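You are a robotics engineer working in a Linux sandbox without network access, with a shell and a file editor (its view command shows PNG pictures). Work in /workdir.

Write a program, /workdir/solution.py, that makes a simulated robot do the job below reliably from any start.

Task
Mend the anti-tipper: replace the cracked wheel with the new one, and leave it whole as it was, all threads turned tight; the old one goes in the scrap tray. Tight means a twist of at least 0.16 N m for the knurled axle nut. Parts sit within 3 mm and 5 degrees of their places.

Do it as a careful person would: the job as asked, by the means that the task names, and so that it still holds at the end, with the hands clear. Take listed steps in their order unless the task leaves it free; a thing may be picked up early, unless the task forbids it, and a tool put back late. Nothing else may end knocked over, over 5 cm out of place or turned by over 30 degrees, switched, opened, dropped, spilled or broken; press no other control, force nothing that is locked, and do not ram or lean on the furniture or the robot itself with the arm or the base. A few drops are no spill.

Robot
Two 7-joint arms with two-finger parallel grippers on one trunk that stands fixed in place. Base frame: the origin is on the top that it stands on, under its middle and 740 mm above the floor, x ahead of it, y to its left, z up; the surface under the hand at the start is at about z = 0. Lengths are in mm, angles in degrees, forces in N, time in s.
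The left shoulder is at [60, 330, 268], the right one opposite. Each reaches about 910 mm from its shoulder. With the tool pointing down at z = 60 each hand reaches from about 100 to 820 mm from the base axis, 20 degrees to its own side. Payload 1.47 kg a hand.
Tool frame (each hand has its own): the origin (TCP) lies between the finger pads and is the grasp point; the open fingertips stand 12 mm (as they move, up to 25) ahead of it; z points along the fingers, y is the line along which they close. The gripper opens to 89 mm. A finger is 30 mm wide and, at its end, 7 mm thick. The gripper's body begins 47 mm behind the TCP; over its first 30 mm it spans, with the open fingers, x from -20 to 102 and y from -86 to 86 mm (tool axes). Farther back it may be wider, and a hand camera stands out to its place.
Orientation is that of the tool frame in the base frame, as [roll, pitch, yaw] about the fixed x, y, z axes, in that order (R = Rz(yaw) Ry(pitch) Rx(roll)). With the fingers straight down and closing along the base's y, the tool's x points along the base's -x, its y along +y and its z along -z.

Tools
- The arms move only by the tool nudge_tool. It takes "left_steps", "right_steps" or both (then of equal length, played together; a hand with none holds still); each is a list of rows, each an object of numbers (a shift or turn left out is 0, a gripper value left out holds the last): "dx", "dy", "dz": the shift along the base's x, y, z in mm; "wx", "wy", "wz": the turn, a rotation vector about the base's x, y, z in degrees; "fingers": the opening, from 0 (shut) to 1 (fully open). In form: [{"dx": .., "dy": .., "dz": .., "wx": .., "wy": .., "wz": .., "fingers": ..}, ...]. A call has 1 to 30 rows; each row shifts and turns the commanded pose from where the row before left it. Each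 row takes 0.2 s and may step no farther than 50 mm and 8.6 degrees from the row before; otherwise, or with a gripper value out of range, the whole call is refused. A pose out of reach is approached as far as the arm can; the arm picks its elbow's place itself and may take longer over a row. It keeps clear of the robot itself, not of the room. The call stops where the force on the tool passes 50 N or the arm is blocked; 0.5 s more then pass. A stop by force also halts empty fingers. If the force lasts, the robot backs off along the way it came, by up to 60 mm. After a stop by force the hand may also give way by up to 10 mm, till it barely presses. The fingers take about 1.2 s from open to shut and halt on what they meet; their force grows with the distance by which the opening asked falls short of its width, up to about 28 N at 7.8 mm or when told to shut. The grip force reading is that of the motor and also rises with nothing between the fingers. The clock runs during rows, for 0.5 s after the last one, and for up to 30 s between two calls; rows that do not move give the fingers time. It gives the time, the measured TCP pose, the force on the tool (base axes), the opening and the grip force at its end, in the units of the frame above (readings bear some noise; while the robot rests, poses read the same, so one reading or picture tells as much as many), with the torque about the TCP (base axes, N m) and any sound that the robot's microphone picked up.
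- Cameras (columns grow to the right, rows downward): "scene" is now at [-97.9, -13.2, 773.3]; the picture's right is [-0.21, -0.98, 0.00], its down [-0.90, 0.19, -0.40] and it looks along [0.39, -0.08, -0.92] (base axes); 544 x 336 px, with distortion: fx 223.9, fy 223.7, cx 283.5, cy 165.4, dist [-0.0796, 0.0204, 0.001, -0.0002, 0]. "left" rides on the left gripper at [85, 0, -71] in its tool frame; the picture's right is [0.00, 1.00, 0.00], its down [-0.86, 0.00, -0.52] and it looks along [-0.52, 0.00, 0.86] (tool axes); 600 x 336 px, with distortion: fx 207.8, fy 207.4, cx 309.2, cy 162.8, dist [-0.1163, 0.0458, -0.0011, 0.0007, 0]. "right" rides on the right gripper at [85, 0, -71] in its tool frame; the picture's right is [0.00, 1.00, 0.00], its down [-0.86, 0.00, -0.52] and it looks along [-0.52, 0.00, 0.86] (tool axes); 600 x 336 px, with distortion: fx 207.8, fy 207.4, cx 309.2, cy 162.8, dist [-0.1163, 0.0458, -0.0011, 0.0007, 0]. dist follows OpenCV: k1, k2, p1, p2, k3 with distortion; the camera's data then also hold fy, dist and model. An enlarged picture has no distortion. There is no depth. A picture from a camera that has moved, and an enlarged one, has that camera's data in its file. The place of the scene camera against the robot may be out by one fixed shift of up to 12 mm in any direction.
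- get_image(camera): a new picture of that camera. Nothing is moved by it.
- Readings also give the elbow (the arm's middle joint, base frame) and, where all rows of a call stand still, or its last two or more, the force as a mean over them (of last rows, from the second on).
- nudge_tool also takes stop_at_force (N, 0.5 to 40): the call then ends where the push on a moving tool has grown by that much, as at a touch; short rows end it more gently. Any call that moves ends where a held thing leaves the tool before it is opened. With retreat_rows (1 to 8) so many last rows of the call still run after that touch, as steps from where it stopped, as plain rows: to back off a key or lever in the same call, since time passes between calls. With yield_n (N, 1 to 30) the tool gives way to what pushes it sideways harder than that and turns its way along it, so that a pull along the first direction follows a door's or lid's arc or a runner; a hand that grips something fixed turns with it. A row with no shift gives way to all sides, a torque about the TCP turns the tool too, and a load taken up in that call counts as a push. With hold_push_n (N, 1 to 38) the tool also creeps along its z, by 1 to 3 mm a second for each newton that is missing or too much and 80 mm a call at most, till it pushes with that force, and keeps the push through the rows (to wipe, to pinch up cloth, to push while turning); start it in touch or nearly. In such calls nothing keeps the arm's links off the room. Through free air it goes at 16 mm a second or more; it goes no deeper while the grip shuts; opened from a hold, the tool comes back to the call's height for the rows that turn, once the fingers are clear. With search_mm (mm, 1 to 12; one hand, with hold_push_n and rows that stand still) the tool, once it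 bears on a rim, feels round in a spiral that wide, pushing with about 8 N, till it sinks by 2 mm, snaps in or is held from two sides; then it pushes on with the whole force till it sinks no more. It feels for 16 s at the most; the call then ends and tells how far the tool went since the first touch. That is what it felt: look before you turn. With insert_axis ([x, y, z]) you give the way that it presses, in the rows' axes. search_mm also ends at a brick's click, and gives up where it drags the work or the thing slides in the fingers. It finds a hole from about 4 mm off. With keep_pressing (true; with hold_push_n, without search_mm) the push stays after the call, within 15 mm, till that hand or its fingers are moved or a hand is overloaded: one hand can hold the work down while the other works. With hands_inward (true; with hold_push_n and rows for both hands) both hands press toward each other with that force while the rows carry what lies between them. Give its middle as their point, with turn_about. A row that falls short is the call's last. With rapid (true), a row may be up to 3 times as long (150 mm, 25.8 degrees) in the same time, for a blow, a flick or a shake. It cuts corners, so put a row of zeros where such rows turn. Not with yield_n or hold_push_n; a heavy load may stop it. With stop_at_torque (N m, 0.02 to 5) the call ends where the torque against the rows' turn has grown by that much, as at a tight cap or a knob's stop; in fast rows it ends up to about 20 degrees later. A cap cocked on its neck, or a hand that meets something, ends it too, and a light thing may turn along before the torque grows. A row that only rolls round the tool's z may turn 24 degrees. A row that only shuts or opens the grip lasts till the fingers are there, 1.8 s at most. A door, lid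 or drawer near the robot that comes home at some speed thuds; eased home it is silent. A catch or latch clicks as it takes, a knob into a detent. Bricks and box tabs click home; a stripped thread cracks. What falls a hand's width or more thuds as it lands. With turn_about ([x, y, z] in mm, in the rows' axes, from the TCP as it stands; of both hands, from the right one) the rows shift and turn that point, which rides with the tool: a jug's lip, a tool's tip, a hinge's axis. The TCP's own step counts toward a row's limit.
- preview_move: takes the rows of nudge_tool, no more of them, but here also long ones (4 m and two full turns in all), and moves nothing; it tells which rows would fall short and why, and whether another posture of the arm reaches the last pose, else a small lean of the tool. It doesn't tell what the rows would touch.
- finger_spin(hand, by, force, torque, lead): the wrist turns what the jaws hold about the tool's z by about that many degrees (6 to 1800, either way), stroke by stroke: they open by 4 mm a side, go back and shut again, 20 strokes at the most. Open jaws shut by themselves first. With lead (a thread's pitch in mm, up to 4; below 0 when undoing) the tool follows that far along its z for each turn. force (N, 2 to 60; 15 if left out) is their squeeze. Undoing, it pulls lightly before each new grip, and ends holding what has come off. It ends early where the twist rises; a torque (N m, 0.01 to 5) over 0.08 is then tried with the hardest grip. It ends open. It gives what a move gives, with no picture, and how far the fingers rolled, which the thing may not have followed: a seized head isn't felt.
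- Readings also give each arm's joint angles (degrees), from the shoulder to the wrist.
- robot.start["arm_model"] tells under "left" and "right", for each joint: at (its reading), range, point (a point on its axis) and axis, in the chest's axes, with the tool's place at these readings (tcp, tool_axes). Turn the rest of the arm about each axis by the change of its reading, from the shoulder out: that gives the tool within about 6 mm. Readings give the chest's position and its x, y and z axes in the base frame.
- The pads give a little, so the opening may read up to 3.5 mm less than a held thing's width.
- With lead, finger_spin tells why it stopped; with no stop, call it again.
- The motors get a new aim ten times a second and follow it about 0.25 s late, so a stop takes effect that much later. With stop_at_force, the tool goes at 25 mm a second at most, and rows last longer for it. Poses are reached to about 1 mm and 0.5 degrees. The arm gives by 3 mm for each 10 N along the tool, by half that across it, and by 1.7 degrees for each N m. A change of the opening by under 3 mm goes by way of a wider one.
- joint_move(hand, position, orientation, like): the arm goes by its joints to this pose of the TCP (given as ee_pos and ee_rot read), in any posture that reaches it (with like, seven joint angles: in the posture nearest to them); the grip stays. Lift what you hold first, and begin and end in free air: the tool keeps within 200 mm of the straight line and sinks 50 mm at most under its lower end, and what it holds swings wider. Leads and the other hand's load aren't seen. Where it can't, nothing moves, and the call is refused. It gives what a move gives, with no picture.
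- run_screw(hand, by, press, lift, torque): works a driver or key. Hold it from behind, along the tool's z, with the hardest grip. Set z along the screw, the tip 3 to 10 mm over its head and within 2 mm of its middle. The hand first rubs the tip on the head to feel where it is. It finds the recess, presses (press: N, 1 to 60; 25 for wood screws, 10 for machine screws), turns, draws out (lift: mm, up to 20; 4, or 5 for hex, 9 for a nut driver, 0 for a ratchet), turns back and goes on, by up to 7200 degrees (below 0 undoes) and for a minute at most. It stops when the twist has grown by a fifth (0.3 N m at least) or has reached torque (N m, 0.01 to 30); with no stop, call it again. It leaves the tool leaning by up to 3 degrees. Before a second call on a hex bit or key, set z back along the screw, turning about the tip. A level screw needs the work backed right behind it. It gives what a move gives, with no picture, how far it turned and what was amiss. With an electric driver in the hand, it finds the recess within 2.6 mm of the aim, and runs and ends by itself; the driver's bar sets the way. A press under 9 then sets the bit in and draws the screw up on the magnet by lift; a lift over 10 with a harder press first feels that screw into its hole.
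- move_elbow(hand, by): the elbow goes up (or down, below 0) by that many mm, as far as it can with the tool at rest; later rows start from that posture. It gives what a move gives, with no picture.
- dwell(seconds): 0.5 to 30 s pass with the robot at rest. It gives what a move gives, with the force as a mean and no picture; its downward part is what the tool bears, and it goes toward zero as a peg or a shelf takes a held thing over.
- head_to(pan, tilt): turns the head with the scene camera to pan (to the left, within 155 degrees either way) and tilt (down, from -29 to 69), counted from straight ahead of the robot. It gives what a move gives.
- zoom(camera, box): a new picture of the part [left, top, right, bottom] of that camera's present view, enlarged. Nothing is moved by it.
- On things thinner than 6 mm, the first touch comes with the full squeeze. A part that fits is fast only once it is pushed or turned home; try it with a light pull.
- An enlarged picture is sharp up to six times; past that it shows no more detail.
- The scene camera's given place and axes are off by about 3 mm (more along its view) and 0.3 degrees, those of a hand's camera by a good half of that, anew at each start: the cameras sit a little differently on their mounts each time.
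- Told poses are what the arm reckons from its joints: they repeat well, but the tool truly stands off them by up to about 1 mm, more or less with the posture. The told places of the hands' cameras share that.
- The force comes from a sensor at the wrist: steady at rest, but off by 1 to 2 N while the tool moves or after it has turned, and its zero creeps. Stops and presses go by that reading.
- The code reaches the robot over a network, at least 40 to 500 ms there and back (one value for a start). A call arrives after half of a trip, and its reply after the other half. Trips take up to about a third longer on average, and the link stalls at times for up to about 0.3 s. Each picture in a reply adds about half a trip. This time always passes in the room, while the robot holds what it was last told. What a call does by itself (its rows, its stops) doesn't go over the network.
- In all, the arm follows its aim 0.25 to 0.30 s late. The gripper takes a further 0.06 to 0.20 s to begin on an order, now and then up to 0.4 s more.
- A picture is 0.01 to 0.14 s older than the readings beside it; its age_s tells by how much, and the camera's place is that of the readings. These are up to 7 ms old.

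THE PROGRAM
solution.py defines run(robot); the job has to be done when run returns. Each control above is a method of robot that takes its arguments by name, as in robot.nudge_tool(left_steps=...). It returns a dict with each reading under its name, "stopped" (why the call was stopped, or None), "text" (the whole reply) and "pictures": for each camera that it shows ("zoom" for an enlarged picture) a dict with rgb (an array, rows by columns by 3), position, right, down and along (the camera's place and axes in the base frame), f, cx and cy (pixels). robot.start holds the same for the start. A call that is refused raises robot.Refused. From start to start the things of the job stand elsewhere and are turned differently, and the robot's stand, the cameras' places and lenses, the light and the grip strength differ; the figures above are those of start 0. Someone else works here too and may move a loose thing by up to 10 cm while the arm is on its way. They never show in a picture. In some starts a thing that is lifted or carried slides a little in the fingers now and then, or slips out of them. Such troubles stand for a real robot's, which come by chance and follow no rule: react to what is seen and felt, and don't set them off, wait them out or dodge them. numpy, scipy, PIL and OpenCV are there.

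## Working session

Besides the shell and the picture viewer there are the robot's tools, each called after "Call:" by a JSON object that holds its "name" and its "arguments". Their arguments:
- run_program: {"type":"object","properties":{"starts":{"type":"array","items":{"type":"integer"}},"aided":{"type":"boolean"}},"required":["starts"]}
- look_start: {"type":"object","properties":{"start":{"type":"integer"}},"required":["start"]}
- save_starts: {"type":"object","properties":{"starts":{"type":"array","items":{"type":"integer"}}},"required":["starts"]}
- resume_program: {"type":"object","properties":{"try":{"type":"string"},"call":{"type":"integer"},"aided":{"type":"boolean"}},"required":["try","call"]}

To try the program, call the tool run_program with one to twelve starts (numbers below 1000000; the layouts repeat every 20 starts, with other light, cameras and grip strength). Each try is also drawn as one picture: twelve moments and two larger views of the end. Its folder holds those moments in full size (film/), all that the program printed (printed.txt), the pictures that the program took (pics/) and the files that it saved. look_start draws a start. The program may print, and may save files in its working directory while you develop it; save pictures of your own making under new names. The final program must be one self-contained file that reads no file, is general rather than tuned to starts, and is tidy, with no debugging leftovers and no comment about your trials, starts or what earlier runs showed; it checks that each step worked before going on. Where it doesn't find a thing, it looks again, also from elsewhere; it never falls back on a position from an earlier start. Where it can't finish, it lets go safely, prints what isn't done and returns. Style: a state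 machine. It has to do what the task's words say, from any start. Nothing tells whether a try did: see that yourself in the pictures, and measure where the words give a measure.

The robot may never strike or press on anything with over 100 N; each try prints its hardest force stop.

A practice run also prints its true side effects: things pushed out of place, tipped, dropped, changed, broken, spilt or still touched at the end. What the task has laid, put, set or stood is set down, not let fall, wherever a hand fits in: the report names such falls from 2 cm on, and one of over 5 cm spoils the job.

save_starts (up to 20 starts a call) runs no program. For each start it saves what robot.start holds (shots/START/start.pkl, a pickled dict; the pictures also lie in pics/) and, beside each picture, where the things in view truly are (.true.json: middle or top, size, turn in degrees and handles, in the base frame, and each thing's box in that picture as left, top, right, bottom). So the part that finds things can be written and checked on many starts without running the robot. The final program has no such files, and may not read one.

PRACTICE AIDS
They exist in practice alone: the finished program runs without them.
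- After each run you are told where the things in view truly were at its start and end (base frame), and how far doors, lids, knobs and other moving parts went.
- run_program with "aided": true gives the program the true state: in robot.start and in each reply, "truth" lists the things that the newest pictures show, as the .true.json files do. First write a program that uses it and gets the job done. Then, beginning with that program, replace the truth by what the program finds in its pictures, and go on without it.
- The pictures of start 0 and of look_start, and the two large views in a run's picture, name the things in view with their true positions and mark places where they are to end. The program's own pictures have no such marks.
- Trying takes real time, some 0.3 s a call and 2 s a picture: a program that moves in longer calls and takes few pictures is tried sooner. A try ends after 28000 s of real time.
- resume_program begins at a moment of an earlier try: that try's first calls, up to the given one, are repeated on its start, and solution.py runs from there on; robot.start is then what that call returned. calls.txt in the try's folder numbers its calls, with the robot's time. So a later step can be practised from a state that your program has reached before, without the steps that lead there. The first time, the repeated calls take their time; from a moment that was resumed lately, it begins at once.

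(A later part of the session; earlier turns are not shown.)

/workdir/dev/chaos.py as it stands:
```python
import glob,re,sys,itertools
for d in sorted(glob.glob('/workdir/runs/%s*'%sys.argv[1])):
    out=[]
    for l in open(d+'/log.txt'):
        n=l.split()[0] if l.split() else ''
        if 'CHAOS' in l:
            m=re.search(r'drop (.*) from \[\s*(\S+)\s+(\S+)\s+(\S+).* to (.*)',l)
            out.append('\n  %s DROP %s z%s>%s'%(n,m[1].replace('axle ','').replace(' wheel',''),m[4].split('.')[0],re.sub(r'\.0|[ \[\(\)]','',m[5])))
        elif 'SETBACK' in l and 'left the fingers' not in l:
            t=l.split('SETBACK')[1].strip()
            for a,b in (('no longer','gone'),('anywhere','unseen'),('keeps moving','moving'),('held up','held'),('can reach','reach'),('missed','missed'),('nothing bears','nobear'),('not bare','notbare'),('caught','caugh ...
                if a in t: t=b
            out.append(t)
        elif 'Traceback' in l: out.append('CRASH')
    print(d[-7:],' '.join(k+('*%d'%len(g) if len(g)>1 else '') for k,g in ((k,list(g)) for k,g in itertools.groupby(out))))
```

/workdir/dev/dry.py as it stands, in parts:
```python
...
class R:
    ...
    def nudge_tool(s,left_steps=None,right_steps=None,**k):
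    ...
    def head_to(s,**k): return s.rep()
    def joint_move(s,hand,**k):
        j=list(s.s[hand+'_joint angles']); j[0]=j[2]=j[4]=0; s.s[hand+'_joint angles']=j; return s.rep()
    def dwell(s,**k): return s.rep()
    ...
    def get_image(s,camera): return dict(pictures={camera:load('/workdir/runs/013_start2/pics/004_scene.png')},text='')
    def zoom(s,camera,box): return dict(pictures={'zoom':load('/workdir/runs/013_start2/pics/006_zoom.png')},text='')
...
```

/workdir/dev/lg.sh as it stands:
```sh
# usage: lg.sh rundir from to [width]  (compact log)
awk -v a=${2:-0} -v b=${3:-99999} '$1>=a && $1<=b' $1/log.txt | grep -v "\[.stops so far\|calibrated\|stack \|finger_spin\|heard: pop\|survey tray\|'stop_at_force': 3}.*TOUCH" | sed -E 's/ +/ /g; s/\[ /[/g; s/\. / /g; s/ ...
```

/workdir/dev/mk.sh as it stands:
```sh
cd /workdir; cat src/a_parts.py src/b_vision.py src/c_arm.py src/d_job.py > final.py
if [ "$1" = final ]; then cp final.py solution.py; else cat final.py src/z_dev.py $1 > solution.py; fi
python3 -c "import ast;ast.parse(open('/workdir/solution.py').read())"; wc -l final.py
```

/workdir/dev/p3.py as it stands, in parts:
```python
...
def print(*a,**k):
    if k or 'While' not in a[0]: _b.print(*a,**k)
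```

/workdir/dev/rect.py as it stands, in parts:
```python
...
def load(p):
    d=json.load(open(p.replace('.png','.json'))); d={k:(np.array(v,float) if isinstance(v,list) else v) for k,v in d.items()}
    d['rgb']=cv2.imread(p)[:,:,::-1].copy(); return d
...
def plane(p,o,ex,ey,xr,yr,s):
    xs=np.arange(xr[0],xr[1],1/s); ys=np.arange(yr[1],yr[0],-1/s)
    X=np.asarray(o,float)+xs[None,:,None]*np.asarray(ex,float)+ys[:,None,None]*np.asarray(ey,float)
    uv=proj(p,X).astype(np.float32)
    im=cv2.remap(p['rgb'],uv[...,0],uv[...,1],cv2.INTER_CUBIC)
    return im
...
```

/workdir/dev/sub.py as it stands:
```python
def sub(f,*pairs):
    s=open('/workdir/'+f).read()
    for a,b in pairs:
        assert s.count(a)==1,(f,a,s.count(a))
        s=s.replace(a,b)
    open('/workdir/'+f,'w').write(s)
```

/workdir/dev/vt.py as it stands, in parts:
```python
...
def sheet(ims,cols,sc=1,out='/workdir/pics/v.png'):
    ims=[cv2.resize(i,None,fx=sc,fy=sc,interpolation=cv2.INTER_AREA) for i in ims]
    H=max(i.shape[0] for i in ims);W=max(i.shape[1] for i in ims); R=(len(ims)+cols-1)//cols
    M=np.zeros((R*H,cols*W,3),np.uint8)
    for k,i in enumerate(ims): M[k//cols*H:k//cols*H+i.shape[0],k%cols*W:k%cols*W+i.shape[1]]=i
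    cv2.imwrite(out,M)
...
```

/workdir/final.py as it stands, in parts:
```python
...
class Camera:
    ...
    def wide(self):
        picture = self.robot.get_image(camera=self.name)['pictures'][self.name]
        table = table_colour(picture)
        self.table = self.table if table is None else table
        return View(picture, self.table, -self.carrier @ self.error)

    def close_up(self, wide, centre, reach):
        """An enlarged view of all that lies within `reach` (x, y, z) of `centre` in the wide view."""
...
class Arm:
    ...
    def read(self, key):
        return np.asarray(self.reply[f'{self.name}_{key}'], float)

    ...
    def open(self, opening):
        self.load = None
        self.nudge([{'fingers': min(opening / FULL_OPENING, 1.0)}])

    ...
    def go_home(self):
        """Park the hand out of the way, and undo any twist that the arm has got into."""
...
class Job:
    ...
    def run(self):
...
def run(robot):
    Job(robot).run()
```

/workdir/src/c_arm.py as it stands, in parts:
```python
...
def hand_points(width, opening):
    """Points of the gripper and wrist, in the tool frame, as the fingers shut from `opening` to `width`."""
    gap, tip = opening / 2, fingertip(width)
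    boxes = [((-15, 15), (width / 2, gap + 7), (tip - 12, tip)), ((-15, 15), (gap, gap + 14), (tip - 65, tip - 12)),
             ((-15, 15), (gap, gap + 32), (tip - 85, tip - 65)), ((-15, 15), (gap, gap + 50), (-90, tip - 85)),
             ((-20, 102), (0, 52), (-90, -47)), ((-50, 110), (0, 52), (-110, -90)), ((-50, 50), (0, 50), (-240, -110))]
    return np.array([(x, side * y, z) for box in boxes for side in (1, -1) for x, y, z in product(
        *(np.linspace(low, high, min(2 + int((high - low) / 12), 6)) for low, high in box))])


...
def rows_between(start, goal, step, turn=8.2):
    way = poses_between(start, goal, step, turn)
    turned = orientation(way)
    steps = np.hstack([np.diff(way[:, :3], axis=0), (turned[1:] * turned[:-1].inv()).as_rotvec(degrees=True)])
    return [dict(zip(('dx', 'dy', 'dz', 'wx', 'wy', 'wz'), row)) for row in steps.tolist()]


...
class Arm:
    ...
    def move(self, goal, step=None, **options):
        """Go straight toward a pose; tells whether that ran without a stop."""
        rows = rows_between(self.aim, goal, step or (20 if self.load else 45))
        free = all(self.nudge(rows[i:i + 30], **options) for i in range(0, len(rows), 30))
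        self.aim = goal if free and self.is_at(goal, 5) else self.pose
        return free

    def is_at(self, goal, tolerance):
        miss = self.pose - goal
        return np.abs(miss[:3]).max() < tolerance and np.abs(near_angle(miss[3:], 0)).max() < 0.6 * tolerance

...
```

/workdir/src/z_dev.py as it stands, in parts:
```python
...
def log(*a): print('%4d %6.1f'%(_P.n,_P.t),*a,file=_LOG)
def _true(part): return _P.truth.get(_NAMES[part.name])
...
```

Call:
{"name": "run_program", "arguments": {"starts": [2,6,8], "aided": true}}

```text
start 2: the program ran to its end; ended at 1226 s after 687 calls; force stops 0; side effects: none; picture: runs/032_start2/film.png
truly, at the start (base frame, mm): new wheel middle [237.0, -29.0, 11.0], turned -54.0 degrees; knurled axle nut middle [250.0, -100.0, 74.0], turned -90.0 degrees; axle cap middle [250.0, -100.0, 89.0], turned -90.0 degrees; cracked wheel middle [250.0, -100.0, 55.0], turned -90.0 degrees; scrap tray top [147.0, 138.0, 4.0], turned -65.0 degrees; marker pen middle [435.0, -490.0, 9.0], turned -82.0 degrees; masking tape middle [540.0, -440.0, 13.0], turned -90.0 degrees; wheel leaflet middle [529.0, -95.0, 133.0], turned -93.0 degrees; angle bracket middle [435.0, 220.0, 30.0], turned -65.0 degrees; safety goggles middle [540.0, 230.0, 37.0], turned -96.0 degrees; nail brush middle [430.0, -640.0, 17.0], turned -100.0 degrees; tape measure middle [670.0, -430.0, 33.0], turned -70.0 degrees; spring clamp middle [552.0, -609.0, 12.0], turned -85.0 degrees; scrap tray middle [147.0, 138.0, 15.0], turned -65.0 degrees; sanding block middle [430.0, 370.0, 15.0], turned -78.0 degrees
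truly, at the end (base frame, mm): new wheel middle [462.0, -415.0, 28.0], turned -64.0 degrees; knurled axle nut middle [290.0, 46.0, 7.0], turned -13.0 degrees; axle cap middle [350.0, -98.0, 8.0], turned 7.0 degrees; cracked wheel middle [250.0, -100.0, 55.0], turned -90.0 degrees; scrap tray top [147.0, 138.0, 4.0], turned -65.0 degrees; marker pen middle [435.0, -490.0, 9.0], turned -82.0 degrees; wheel leaflet middle [529.0, -95.0, 133.0], turned -93.0 degrees; masking tape middle [541.0, -440.0, 13.0], turned -90.0 degrees; nail brush middle [430.0, -640.0, 17.0], turned -100.0 degrees

start 6: the program ran to its end; ended at 1098 s after 510 calls; force stops 0; side effects: none; picture: runs/032_start6/film.png
truly, at the start (base frame, mm): new wheel middle [158.0, 3.0, 11.0], turned -43.0 degrees; knurled axle nut middle [250.0, -50.0, 74.0], turned -90.0 degrees; axle cap middle [250.0, -50.0, 89.0], turned -90.0 degrees; cracked wheel middle [250.0, -50.0, 55.0], turned -90.0 degrees; scrap tray top [276.0, 232.0, 4.0], turned -78.0 degrees; wheel leaflet middle [482.0, -70.0, 133.0], turned -88.0 degrees; scrap tray middle [276.0, 232.0, 15.0], turned -78.0 degrees; angle bracket middle [435.0, 270.0, 30.0], turned -65.0 degrees; safety goggles middle [540.0, 280.0, 37.0], turned -96.0 degrees; masking tape middle [540.0, -390.0, 13.0], turned -90.0 degrees; marker pen middle [435.0, -440.0, 9.0], turned -82.0 degrees; tape measure middle [670.0, -380.0, 33.0], turned -70.0 degrees; sanding block middle [430.0, 420.0, 15.0], turned -78.0 degrees; glue bottle middle [530.0, 450.0, 88.0], turned -80.0 degrees
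truly, at the end (base frame, mm): new wheel middle [163.0, 64.0, 11.0], turned -45.0 degrees; knurled axle nut middle [310.0, 17.0, 7.0], turned 104.0 degrees; axle cap middle [250.0, 31.0, 8.0], turned -117.0 degrees; cracked wheel middle [250.0, -50.0, 55.0], turned -90.0 degrees; scrap tray top [276.0, 232.0, 4.0], turned -78.0 degrees; sanding block middle [430.0, 420.0, 15.0], turned -78.0 degrees; angle bracket middle [435.0, 270.0, 30.0], turned -65.0 degrees; scrap tray middle [276.0, 232.0, 15.0], turned -78.0 degrees; glue bottle middle [530.0, 450.0, 88.0], turned -80.0 degrees; marker pen middle [435.0, -440.0, 9.0], turned -82.0 degrees; safety goggles middle [540.0, 280.0, 37.0], turned -96.0 degrees; masking tape middle [540.0, -390.0, 13.0], turned -90.0 degrees; nail brush middle [430.0, -590.0, 17.0], turned -100.0 degrees; wheel leaflet middle [482.0, -70.0, 133.0], turned -88.0 degrees

start 8: the program ran to its end; ended at 1024 s after 512 calls; force stops 2, the hardest at 50 N; side effects: none; picture: runs/032_start8/film.png
truly, at the start (base frame, mm): new wheel middle [180.0, -31.0, 11.0], turned -61.0 degrees; knurled axle nut middle [250.0, 0.0, 74.0], turned -90.0 degrees; axle cap middle [250.0, 0.0, 89.0], turned -90.0 degrees; cracked wheel middle [250.0, 0.0, 55.0], turned -90.0 degrees; scrap tray top [272.0, 276.0, 4.0], turned -79.0 degrees; wheel leaflet middle [583.0, -51.0, 133.0], turned -94.0 degrees; masking tape middle [540.0, -340.0, 13.0], turned -90.0 degrees; scrap tray middle [272.0, 276.0, 15.0], turned -79.0 degrees; marker pen middle [435.0, -390.0, 9.0], turned -82.0 degrees; angle bracket middle [435.0, 320.0, 30.0], turned -65.0 degrees; safety goggles middle [540.0, 330.0, 37.0], turned -96.0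 degrees; tape measure middle [670.0, -330.0, 33.0], turned -70.0 degrees; nail brush middle [430.0, -540.0, 17.0], turned -100.0 degrees; spring clamp middle [552.0, -509.0, 12.0], turned -85.0 degrees; sanding block middle [430.0, 470.0, 15.0], turned -78.0 degrees
truly, at the end (base frame, mm):
```

```bash
cd /workdir; for s in 2 6 8; do echo == $s; grep -h "RESULT\|SETBACK\|Error\|50 N" runs/032_start$s/log.txt | sed -E 's/ +/ /g; s/\[ /[/g; s/\.0//g; s/axle //' | cut -c1-190; done
```

```text
== 2
 124 417.4 RESULT drag cap (0,) from [323.9 -57.1 7.2] 0 by [15.4 -42.3 0. ] force [-0.5 1.5 4.1] now ([341, -92, 8], 0)
 149 461.6 RESULT drag cap (24, -24) from [340.9 -92.5 7.2] 0 by [-7.8 -44.3 0. ] force [-0.1 -0.1 0. ] now ([338, -122, 9], 86)
 182 532.6 RESULT tip cap ([322, -68, 8], 0)
 230 608.6 RESULT drag cap (0,) from [322.4 -68.5 7.2] 0 by [28.9 -34.5 0. ] force [-2.1 1.8 6.9] now ([350, -98, 8], 0)
 255 651.1 RESULT drag nut (0,) from [323.6 5.2 6.9] 0 by [7.8 44.3 0. ] force [-0.1 -2.7 5.2] now ([331, 47, 7], 0)
 280 695.1 RESULT drag nut (24, -24) from [331.2 47.9 7. ] 0 by [0. 45. 0.] force [0.2 -2.7 4.4] now ([332, 49, 7], 0)
 306 747.4 SETBACK the left hand was held up
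 371 775.7 SETBACK no hand can reach the place for the nut
 421 775.7 SETBACK no hand can reach the place for the nut
 478 902.1 RESULT drag nut (0,) from [255.5 35.2 7.1] 180 by [42.3 15.4 0. ] force [-0.1 -0.4 6.1] now ([290, 46, 7], 180)
 503 953.2 RESULT drag new wheel (0,) from [237. -31.5 11.1] 0 by [-28.9 34.5 0. ] force [0.5 -2.2 6.2] now ([227, -15, 11], 0)
 528 1005.8 RESULT drag new wheel (24, -24) from [226.1 -14.9 11.1] 0 by [-44.3 7.8 0. ] force [-0.9 0.3 6.4] now ([180, -7, 11], 0)
 563 1083.2 RESULT tip new wheel ([289, -28, 29], 90)
 596 1159 SETBACK the new wheel has left the fingers
 660 1192.5 SETBACK no hand can reach the place for the new wheel
 687 1225.4 SETBACK the left hand was held up
== 6
 124 402.9 RESULT drag cap (0,) from [269.2 32.7 7.1] 0 by [34.5 -28.9 0. ] force [-2.2 1.4 7.4] now ([303, 3, 8], 0)
 149 447.2 RESULT drag cap (24, -24) from [305.2 4.3 7.1] 0 by [-7.8 44.3 0. ] force [0.5 -2.5 6.8] now ([297, 46, 8], 0)
 186 521 RESULT tip cap ([245, 37, 9], 87)
 205 546.9 SETBACK the left hand was held up
 234 595.8 RESULT drag cap (0,) from [246.8 37.2 8.9] 88 by [42.3 -15.4 0. ] force [-4.6 3.1 9.9] now ([250, 31, 8], 0)
 261 637.6 RESULT drag nut (0,) from [251.5 96.4 7. ] 0 by [45. 0. 0.] force [-2.8 1.4 7.9] now ([289, 93, 7], 0)
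 288 681.7 RESULT drag nut (24, -24) from [289.7 94.2 6.9] 0 by [-45. 0. 0.] force [1.3 0.4 8. ] now ([270, 94, 7], 0)
 324 755.4 RESULT tip nut ([312, -3, 14], 90)
 349 796 SETBACK the right hand was held up
 383 855.2 RESULT drag nut (0,) from [313.4 -2.3 13.5] 90 by [-7.8 44.3 0. ] force [0.2 0.1 -0.2] now ([310, 17, 7], 180)
 410 906 RESULT drag new wheel (0,) from [158.4 4.4 11.3] 0 by [15.4 42.3 0. ] force [-1.3 0.4 3.8] now ([168, 23, 11], 0)
 437 961.9 RESULT drag new wheel (24, -24) from [167.7 24. 11.3] 0 by [-7.8 44.3 0. ] force [0. -0.3 6.8] now ([161, 61, 11], 0)
 458 1001.3 SETBACK the new wheel has left the fingers
 510 1097.5 RESULT drag new wheel (0,) from [164.3 64.3 11.4] 0 by [-7.8 44.3 0. ] force [-1.4 -3. 5.4] now ([163, 64, 11], 0)
== 8
 126 380.6 RESULT drag cap (0,) from [287.5 78.1 7.1] 0 by [22.5 39. 0. ] force [-0.8 -1.6 5.4] now ([312, 116, 8], 0)
 162 429.4 RESULT drag cap (24, -24) from [310.1 117.2 7.1] 0 by [39. -22.5 0. ] force [-2.4 1.2 6.3] now ([349, 94, 8], 0)
 193 486.7 RESULT tip cap ([253, 102, 8], 180)
 236 543 nudge_tool left {'hold_push_n': 6} [278.3, 109, 40.3] [179.9, 0.1, 0.1] op 0 ['stopped in row 18 (left hand): the force on the tool passed its limit at 50 N (the readings are from a
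 241 551 RESULT drag cap (0,) from [250.6 101.2 7.2] 180 by [42.3 15.4 0. ] force [-0.2 -0.2 -0.1] now None
 266 586.8 RESULT drag nut (0,) from [332.9 -30.7 6.9] 0 by [45. 0. 0.] force [-1.4 -0.4 4.1] now None
 292 629.7 RESULT drag nut (24, -24) from [375.8 -30.7 7. ] 0 by [-28.9 34.5 0. ] force [1.2 -2.4 7.4] now None
 326 700.2 RESULT tip nut None
 390 799.3 RESULT drag nut (0,) from [428.3 74.3 6.9] 0 by [-44.3 7.8 0. ] force [3.1 0.6 6.5] now None
 410 832.4 nudge_tool right {'hold_push_n': 6} [152.1, -52.2, 46.4] [179.8, -0.2, 15.3] op 0 ['stopped in row 20 (right hand): the force on the tool passed its limit at 50 N (the readings ar
 415 840.3 RESULT drag new wheel (0,) from [180.4 -30.7 11.3] 0 by [-34.5 -28.9 0. ] force [-0.1 -1.6 2.6] now None
 440 887.5 RESULT drag new wheel (24, -24) from [163.1 -44.3 11.3] 0 by [-15.4 42.3 0. ] force [0.7 0.2 3.9] now None
 459 921.7 SETBACK the right hand was held up
 512 1023.6 RESULT drag new wheel (0,) from [159.1 -33.1 11.1] 0 by [-7.8 44.3 0. ] force [-0.5 0.1 5. ] now None
```

```bash
cd /workdir; grep -rhoE "hardest at [0-9]+ N|limit at [0-9]+ N" runs/*/log.txt runs/*/printed.txt runs/*/calls.txt 2>/dev/null | sort | uniq -c; sh dev/lg.sh runs/032_start6 186 206 220; echo; sh dev/lg.sh runs/032_start6 324 350 220; echo;  sh dev/lg.sh runs/032_start6 437 459 220; echo; sh dev/lg.sh runs/032_start2 563 597 220; echo; sh dev/lg.sh runs/032_start2 280 372 220
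```

```text
     33 hardest at 50 N
      5 limit at 50 N
 186 521.0 RESULT tip cap ([245.0, 37.0, 9.0], 87)
 186 521.0 TEST faces
 189 521.0 plan cap left [250 35 27.2 0 0 75] cost 4 pv 2 clear 20
 194 533.2 rest cap [246.9 37.2 8.9] tilt 88.5 b 148 m 0.94 ERR [1.9 0.2 -0.1] true tilt 87
 195 533.2 plan cap left [246.9 37.2 28.9 0 0 58] FACES cost 0 pv 1 clear 6
 199 537.1 rest cap [247.1 37 8.9] tilt 92.7 b 151 m 1.00 ERR [2.1 0 -0.1] true tilt 87
 205 546.9 left {'stop_at_force': 6} [245.9, 40.6, 25.1] [179.5, -0.1, 57.8] op 28.8 ['stopped in row 6 (left hand): TOUCH']
 205 546.9 SETBACK the left hand was held up
 206 552.2 TEST drag side

 324 755.4 RESULT tip nut ([312.0, -3.0, 14.0], 90)
 324 755.4 TEST faces
 327 755.4 plan nut right [316 -2 27.2 0 0 180] cost 5 pv 2 clear 8
 332 770.9 rest nut [313.3 -2.2 13.5] tilt 89.0 b 121 m 0.72 ERR [1.3 0.8 -0.5] true tilt 90
 333 770.9 rest nut [313.4 -2.2 13.5] tilt 89.0 b 120 m 0.76 ERR [1.4 0.8 -0.5] true tilt 90
 334 770.9 rest nut [248.9 -102.7 13.5] tilt 92.8 b -179 m 0.43 ERR [-63.1 -99.7 -0.5] true tilt 90
 335 770.9 plan nut right [310.6 -3.8 35.7 0 -35 30.1] FACES x-10 cost 9 pv 1 clear 3
 341 784.7 rest nut [315.2 -1.1 13.5] tilt 90.7 b 118 m 0.80 ERR [3.2 1.9 -0.5] true tilt 90
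 342 784.7 rest nut [315.2 -1 13.5] tilt 90.3 b 119 m 0.80 ERR [3.2 2 -0.5] true tilt 90
 343 784.7 rest nut [290 45.2 13.5] tilt 94.6 b -78 m 0.50 ERR [-22 48.2 -0.5] true tilt 90
 349 796.0 right {'stop_at_force': 6} [311.2, -3.9, 46.2] [-180.0, -34.8, 30.2] op 28.8 ['stopped in row 7 (right hand): TOUCH']
 349 796.0 SETBACK the right hand was held up
 350 800.5 TEST drag side

 437 961.9 RESULT drag new wheel (24, -24) from [167.7 24 11.3] 0 by [-7.8 44.3 0] force [0 -0.3 6.8] now ([161.0, 61.0, 11.0], 0)
 437 961.9 TEST tip
 440 961.9 plan new wheel left [165 60 25.2 0 0 0] cost 3 pv 3 clear 29
 445 973.8 rest new wheel [162.1 62.1 11.4] tilt 0.0 b 0 m 0.88 ERR [1.1 1.1 0.4] true tilt 0
 446 973.8 plan new wheel left [162 62.1 28.6 0 35 0] x10 cost 8 pv 1 clear 8
 450 982.7 rest new wheel [161.6 62.1 11.4] tilt 0.0 b 0 m 0.88 ERR [0.6 1.1 0.4] true tilt 0
 457 997.9 grip left new wheel [10 -0 14.] 35 op 56.7 q [-59 -22 112 146 52 66 10.] elbow [36 194 532.]
 458 1001.3 left {'stop_at_force': 20} [160.8, 62.7, 88.5] [180.0, 35.3, 0.1] op 0.0 ['stopped in row 15 (left hand): the held thing left the tool; the commanded pose is now the measured one']
 458 1001.3 SETBACK the new wheel has left the fingers
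 459 1004.2 TEST faces

 563 1083.2 RESULT tip new wheel ([289.0, -28.0, 29.0], 90)
 563 1083.2 TEST faces
 566 1083.2 plan new wheel right [296 -30 25.2 0 0 60] cost 4 pv 2 clear 13
 571 1097.9 rest new wheel [288.8 -28.3 28.8] tilt 89.0 b 90 m 0.84 ERR [-0.2 -0.3 -0.2] true tilt 90
 572 1097.9 rest new wheel [288.8 -28.3 28.9] tilt 89.0 b 89 m 0.84 ERR [-0.2 -0.3 -0.1] true tilt 90
 573 1097.9 plan new wheel right [288.8 -28.3 42.9 0 0 -0.5] FACES cost 1 pv 1 clear 16
 577 1113.2 rest new wheel [288.8 -27.9 28.7] tilt 89.9 b -91 m 0.79 ERR [-0.2 0.1 -0.3] true tilt 90
 578 1113.2 rest new wheel [209.3 -98.1 28.8] tilt 89.1 b -61 m 0.46 ERR [-79.7 -70.1 -0.2] true tilt 90
 579 1113.2 plan new wheel right [288.8 -27.9 42.7 0 0 -0.9] FACES cost 0 pv 1 clear 16
 583 1128.0 rest new wheel [288.9 -28.2 28.8] tilt 88.2 b -90 m 0.83 ERR [-0.1 -0.2 -0.2] true tilt 90
 584 1128.0 rest new wheel [201 -117.3 27.7] tilt 58.5 b -85 m 0.46 ERR [-88 -89.3 -1.3] true tilt 90
 591 1148.8 grip right new wheel [-0 -0 14.] -28 op 22.0 q [40 4 12 148 -2 28 55.] elbow [109 -274 556.]
 592 1153.7 > set_aside right
 593 1153.7 plan new wheel right [341 -165 42.8 0 0 75] FACES x0 cost 3 pv 2 clear 20
 594 1157.6 right {} [342.3, -166.2, 140.5] [-179.9, 0.4, 74.6] op 16.8 ['heard: thud']
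 596 1159.0 right {'stop_at_force': 6} [342.2, -166.7, 140.3] [-179.9, 0.4, 74.5] op 0.0 ['stopped in row 1 (right hand): the held thing left the tool; the commanded pose is now the measured one']
 596 1159.0 SETBACK the new wheel has left the fingers
 596 1159.0 TEST drag side

 280 695.1 RESULT drag nut (24, -24) from [331.2 47.9 7] 0 by [0 45 0.] force [0.2 -2.7 4.4] now ([332.0, 49.0, 7.0], 0)
 280 695.1 TEST tip
 283 695.1 plan nut left [333 45 27.2 0 0 -90] cost 4 pv 3 clear 11
 288 708.7 rest nut [332 48.3 7] tilt 0.0 b 0 m 0.93 ERR [0 -0.7 -0] true tilt 0
 289 708.7 plan nut left [332 51.6 31.2 0 35 90] x10 cost 12 pv 1 clear 3
 295 720.4 rest nut [332.7 46.5 7] tilt 0.0 b 0 m 0.94 ERR [0.7 -2.5 -0] true tilt 0
 302 732.9 grip left nut [11.2 -0 21.7] 35 op 26.9 q [136 -36 -102 160 35 -7 80.] elbow [228 420 497.]
 304 738.0 plan nut left [274.9 84 28.7 0 -55 60] x11 cost 50 pv 2 clear 8
 306 747.4 SETBACK the left hand was held up
 307 752.4 TEST faces
 311 761.0 joint_move left {} [300.5, 359.5, 350.0] [-180.0, 0.0, -0.1] op 26.9 []
 314 761.0 plan nut right [351 -99 27.2 0 0 150] cost 6 pv 2 clear 3
 319 775.7 rest nut [350.3 -99.3 13.5] tilt 89.4 b -137 m 0.45 ERR [43.3 -459.3 -315.5] true tilt 38
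 320 775.7 rest nut [391.6 -191.8 13.5] tilt 91.9 b 36 m 0.67 ERR [84.6 -551.8 -315.5] true tilt 38
 321 775.7 rest nut [258.8 -162.2 13.5] tilt 90.0 b 1 m 0.50 ERR [-48.2 -522.2 -315.5] true tilt 38
 371 775.7 SETBACK no hand can reach the place for the nut
```

View /workdir/runs/032_start8/film.png

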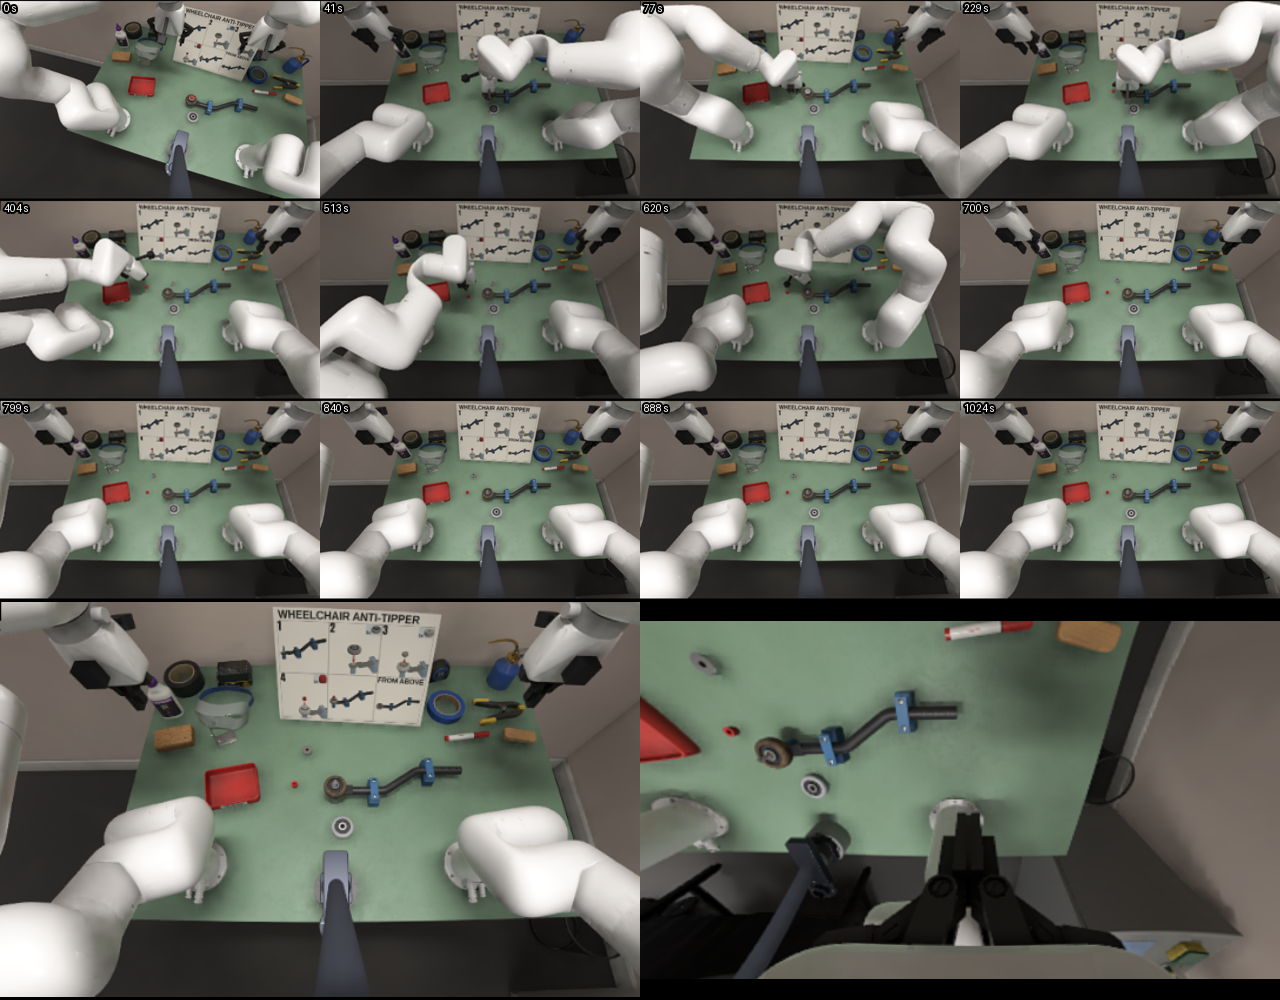

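```bash
cd /workdir; cat > dev/p5.py <<'E'

# probe: pictures of the gripper from two sides
def main(job):
    r=job.robot; r.head_to(pan=0,tilt=60); job.arms[1].go_home(); job.arms[0].go_home(); arm=job.arms[0]; out=[]
    for op in (42,72):
      for X,Y in (([1,0,0],[0,0,1]),([0,0,1],[-1,0,0])):
        X=np.array(X,float); Z=np.array([0,-1.,0]); Y=np.cross(Z,X); R=np.column_stack([X,Y,Z])
        try: arm.reply=r.joint_move(hand='left',position=[230,-90,330],orientation=Rotation.from_matrix(R).as_euler('xyz',degrees=True).tolist())
        except r.Refused as e: print(e); continue
        arm.open(op); r.dwell(seconds=1); w=job.scene.wide(); job.scene.close_up(w,np.array([230,20,330.]),np.array([110,150,0]))
        out.append(dict(pos=arm.read('ee_pos').tolist(),rot=arm.read('ee_rot').tolist(),op=op))
    _json.dump(out,open('poses.json','w'))
E
sh dev/mk.sh dev/p5.py
```

```text
1355 final.py
```

Call:
{"name": "run_program", "arguments": {"starts": [8], "aided": true}}

```text
start 8: the program ran to its end; ended at 34 s after 25 calls; force stops 0; side effects: none; picture: runs/033_start8/film.png
truly, at the start (base frame, mm): new wheel middle [180.0, -31.0, 11.0], turned -61.0 degrees; knurled axle nut middle [250.0, 0.0, 74.0], turned -90.0 degrees; axle cap middle [250.0, 0.0, 89.0], turned -90.0 degrees; cracked wheel middle [250.0, 0.0, 55.0], turned -90.0 degrees; scrap tray top [272.0, 276.0, 4.0], turned -79.0 degrees; wheel leaflet middle [583.0, -51.0, 133.0], turned -94.0 degrees; masking tape middle [540.0, -340.0, 13.0], turned -90.0 degrees; scrap tray middle [272.0, 276.0, 15.0], turned -79.0 degrees; marker pen middle [435.0, -390.0, 9.0], turned -82.0 degrees; angle bracket middle [435.0, 320.0, 30.0], turned -65.0 degrees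; safety goggles middle [540.0, 330.0, 37.0], turned -96.0 degrees; tape measure middle [670.0, -330.0, 33.0], turned -70.0 degrees; nail brush middle [430.0, -540.0, 17.0], turned -100.0 degrees; spring clamp middle [552.0, -509.0, 12.0], turned -85.0 degrees; sanding block middle [430.0, 470.0, 15.0], turned -78.0 degrees
truly, at the end (base frame, mm): new wheel middle [180.0, -31.0, 11.0], turned -61.0 degrees; knurled axle nut middle [250.0, 0.0, 74.0], turned -90.0 degrees; axle cap middle [250.0, 0.0, 89.0], turned -90.0 degrees; cracked wheel middle [250.0, 0.0, 55.0], turned -90.0 degrees; scrap tray top [272.0, 276.0, 4.0], turned -79.0 degrees; marker pen middle [435.0, -390.0, 9.0], turned -82.0 degrees; nail brush middle [430.0, -540.0, 17.0], turned -100.0 degrees; masking tape middle [540.0, -340.0, 13.0], turned -90.0 degrees; wheel leaflet middle [583.0, -51.0, 133.0], turned -94.0 degrees; spring clamp middle [552.0, -509.0, 12.0], turned -85.0 degrees
```

```bash
cd /workdir; cat runs/033_start8/poses.json; ls runs/033_start8/pics | grep zoom.png; cat > /tmp/g.py <<'E'
exec(open('/workdir/dev/vt.py').read()+open('/workdir/src/c_arm.py').read())
from rect import plane
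P=json.load(open('/workdir/runs/033_start8/poses.json')); F=sorted(glob.glob('/workdir/runs/033_start8/pics/*zoom.png')); ims=[]
for k,(p,f) in enumerate(zip(P,F)):
    R=Rotation.from_euler('xyz',p['rot'],degrees=True).as_matrix(); a=0 if k%2==0 else 1; s=2
    im=plane(load(f),p['pos'],R[:,2],R[:,a],(-260,40),(-100,120) if a==0 else (-110,110),s); im=np.ascontiguousarray((255*(im[:,:,::-1]/255.)**0.7).astype(np.uint8))
    top=120 if a==0 else 110
    for q in hand_points(p['op'],p['op']): cv2.circle(im,(int((q[2]+260)*s),int((top-q[a])*s)),1,(0,0,255),-1)
    for z in range(-250,41,50): cv2.putText(im,str(z),((z+260)*s,435),0,0.35,(0,255,255),1)
    for y in range(-100,101,25): cv2.putText(im,'%d-'%y,(570,(top-y)*s+4),0,0.35,(0,255,255),1)
    ims.append(im)
sheet(ims,2)
E
python3 /tmp/g.py
```

```text
[{"pos": [230.0, -90.1, 329.9], "rot": [89.9, 0.0, -0.2], "op": 42}, {"pos": [229.5, -89.4, 330.0], "rot": [18.5, -90.0, 71.7], "op": 42}, {"pos": [230.2, -90.1, 329.7], "rot": [90.0, 0.1, 0.0], "op": 72}, {"pos": [230.2, -89.8, 330.0], "rot": [117.6, -89.9, -27.6], "op": 72}]013_zoom.png
018_zoom.png
024_zoom.png
029_zoom.png
```

View /workdir/pics/v.png

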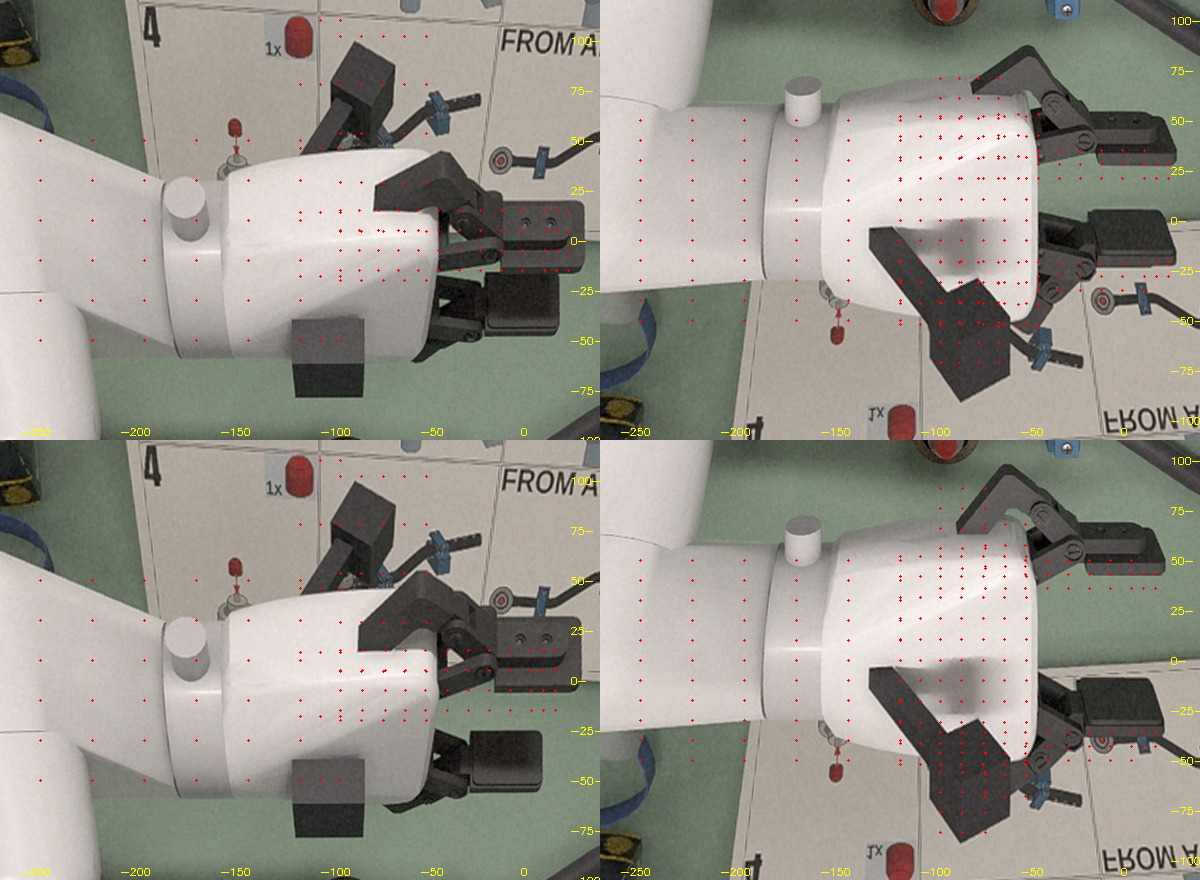

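```bash
cd /workdir; python3 - <<'E'
import sys; sys.path.insert(0,'/workdir/dev')
from sub import sub
s=open('/workdir/src/c_arm.py').read()
a=s.index('    boxes = [(('); b=s.index('    return np.array([(x, side')
s=s[:a]+'''    boxes = [((-15, 15), (width / 2, gap + 7), (tip - 12, tip)),        # fingertip
             ((-15, 15), (gap, gap + 14), (tip - 40, tip - 12)),        # finger
             ((-15, 15), (gap, gap + 26), (tip - 55, tip - 40)),        # link
             ((-15, 15), (gap, gap + 43), (-85, tip - 55)),             # knuckle
             ((-22, 22), (0, 54), (-82, -47)),                          # palm
             ((22, 104), (0, 22), (-115, -50)),                         # camera
             ((-57, -22), (0, 17), (-120, -82)),                        # block at the back
             ((-42, 42), (0, 54), (-180, -82)),                         # body
             ((-55, 55), (0, 55), (-240, -180))]                        # wrist
'''+s[b:]
open('/workdir/src/c_arm.py','w').write(s)
sub('src/c_arm.py',("        rows = rows_between(self.aim, goal, step or (20 if self.load else 45))\n","        start = self.aim if self.is_at(self.aim, 1.5) else self.pose\n        rows = rows_between(start, goal, step or (20 if self.load else 45))\n"))
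E
cat > dev/p6.py <<'E'

# chaos: drop the load again and again, each time on a real carry; a lost part ends only that trial
import random as _rnd
def main(job):
    rng=_rnd.Random(int(abs(sum(job.robot.start['left_ee_pos']))*1000)+SALT)
    done=set(); st={'left':None,'state':None}
    for n in 'take_off_cap take_off_nut scrap_wheel put_on_wheel put_on_nut put_on_cap'.split():
        def w(f,n=n):
            def g():
                st['state']=n; return f()
            return g
        setattr(job,n,w(getattr(job,n)))
    for arm in job.arms:
        def nudge(rows,arm=arm,f=arm.nudge,**o):
            if arm.load and st['state'] not in done and 'dx' in rows[0]:
                if st['left'] is None:
                    st['left']=rng.uniform(0,1)*(150 if st['state'] in ('take_off_cap','take_off_nut','scrap_wheel') else 200)+25
                for i,r in enumerate(rows):
                    st['left']-=np.linalg.norm([r['dx'],r['dy'],r['dz']])
                    if st['left']<0:
                        done.add(st['state']); st['left']=None; part=arm.load.part
                        if i and not f(rows[:i],**o): return False
                        k=arm.name+'_steps'; job.robot.nudge_tool(**{k:[dict(r,fingers=(arm.load.width+6)/89)]+[{'dz':0.0}]*3})
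                        arm.reply=job.robot.nudge_tool(**{k:[{'fingers':0.0}]}); arm.aim=arm.pose
                        job.robot.get_image(camera='scene')
                        log('CHAOS drop',part.name,'from',arm.aim,'to',_true(part) and (_true(part)['centre'],_true(part)['tilt']))
                        return f([{'dz':0.0}])
            elif not arm.load and not any(a.load for a in job.arms) and st['left'] is not None:
                st['left']=None
            return f(rows,**o)
        arm.nudge=nudge
    job.run()
SALT=0
ATTEMPTS=7
import builtins as _b
def print(*a,**k):
    if k or 'While' not in a[0]: _b.print(*a,**k)
E
python3 - <<'E'
import sys; sys.path.insert(0,'/workdir/dev')
from sub import sub
sub('dev/chaos.py',("        elif 'Traceback'","        elif '  drag ' in l: out.append('DRAG')\n        elif ' grip ' in l and 'FACES' in prev: out.append('FACES')\n        elif '50 N' in l and 'limit' in l: out.append('50N!')\n        elif 'Traceback'"),("    out=[]\n","    out=[]; prev=''\n"),("        if 'CHAOS' in l:","        if ' plan ' in l: prev=l\n        if 'CHAOS' in l:"))
E
sh dev/mk.sh dev/p6.py; python3 dev/dry.py 2>&1 | head -4; tail -2 /tmp/dry/log.txt
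```

```text
1362 final.py
undefined: set()
The nut is tight: 0.30 N m.
The anti-tipper is mended.
Wed Dec 23 13:30:12 2026    /tmp/prof
 333  179.0    plan axle cap right [252.  -97.  108.8   0.    0.    0. ]   cost 3 previews 2 clear 19
 337  181.0    stack new wheel [251.7 -98.2  56.8] tilt 1.1 b -174 m 0.82
```

```bash
cd /workdir && ls && ls runs | tail -5 && wc -l src/*.py solution.py && cat dev/mk.sh && cat dev/p6.py
```

```text
dev
final.py
pics
runs
shots
solution.py
src
src_v1
src_v2
start0
tab.py
031_start51
032_start2
032_start6
032_start8
033_start8
    89 src/a_parts.py
   403 src/b_vision.py
   350 src/c_arm.py
   520 src/d_job.py
    84 src/z_dev.py
  1483 solution.py
  2929 total
cd /workdir; cat src/a_parts.py src/b_vision.py src/c_arm.py src/d_job.py > final.py
if [ "$1" = final ]; then cp final.py solution.py; else cat final.py src/z_dev.py $1 > solution.py; fi
python3 -c "import ast;ast.parse(open('/workdir/solution.py').read())"; wc -l final.py

# chaos: drop the load again and again, each time on a real carry; a lost part ends only that trial
import random as _rnd
def main(job):
    rng=_rnd.Random(int(abs(sum(job.robot.start['left_ee_pos']))*1000)+SALT)
    done=set(); st={'left':None,'state':None}
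    for n in 'take_off_cap take_off_nut scrap_wheel put_on_wheel put_on_nut put_on_cap'.split():
        def w(f,n=n):
            def g():
                st['state']=n; return f()
            return g
        setattr(job,n,w(getattr(job,n)))
    for arm in job.arms:
        def nudge(rows,arm=arm,f=arm.nudge,**o):
            if arm.load and st['state'] not in done and 'dx' in rows[0]:
                if st['left'] is None:
                    st['left']=rng.uniform(0,1)*(150 if st['state'] in ('take_off_cap','take_off_nut','scrap_wheel') else 200)+25
                for i,r in enumerate(rows):
                    st['left']-=np.linalg.norm([r['dx'],r['dy'],r['dz']])
                    if st['left']<0:
                        done.add(st['state']); st['left']=None; part=arm.load.part
                        if i and not f(rows[:i],**o): return False
                        k=arm.name+'_steps'; job.robot.nudge_tool(**{k:[dict(r,fingers=(arm.load.width+6)/89)]+[{'dz':0.0}]*3})
                        arm.reply=job.robot.nudge_tool(**{k:[{'fingers':0.0}]}); arm.aim=arm.pose
                        job.robot.get_image(camera='scene')
                        log('CHAOS drop',part.name,'from',arm.aim,'to',_true(part) and (_true(part)['centre'],_true(part)['tilt']))
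                        return f([{'dz':0.0}])
            elif not arm.load and not any(a.load for a in job.arms) and st['left'] is not None:
                st['left']=None
            return f(rows,**o)
        arm.nudge=nudge
    job.run()
SALT=0
ATTEMPTS=7
import builtins as _b
def print(*a,**k):
    if k or 'While' not in a[0]: _b.print(*a,**k)
```

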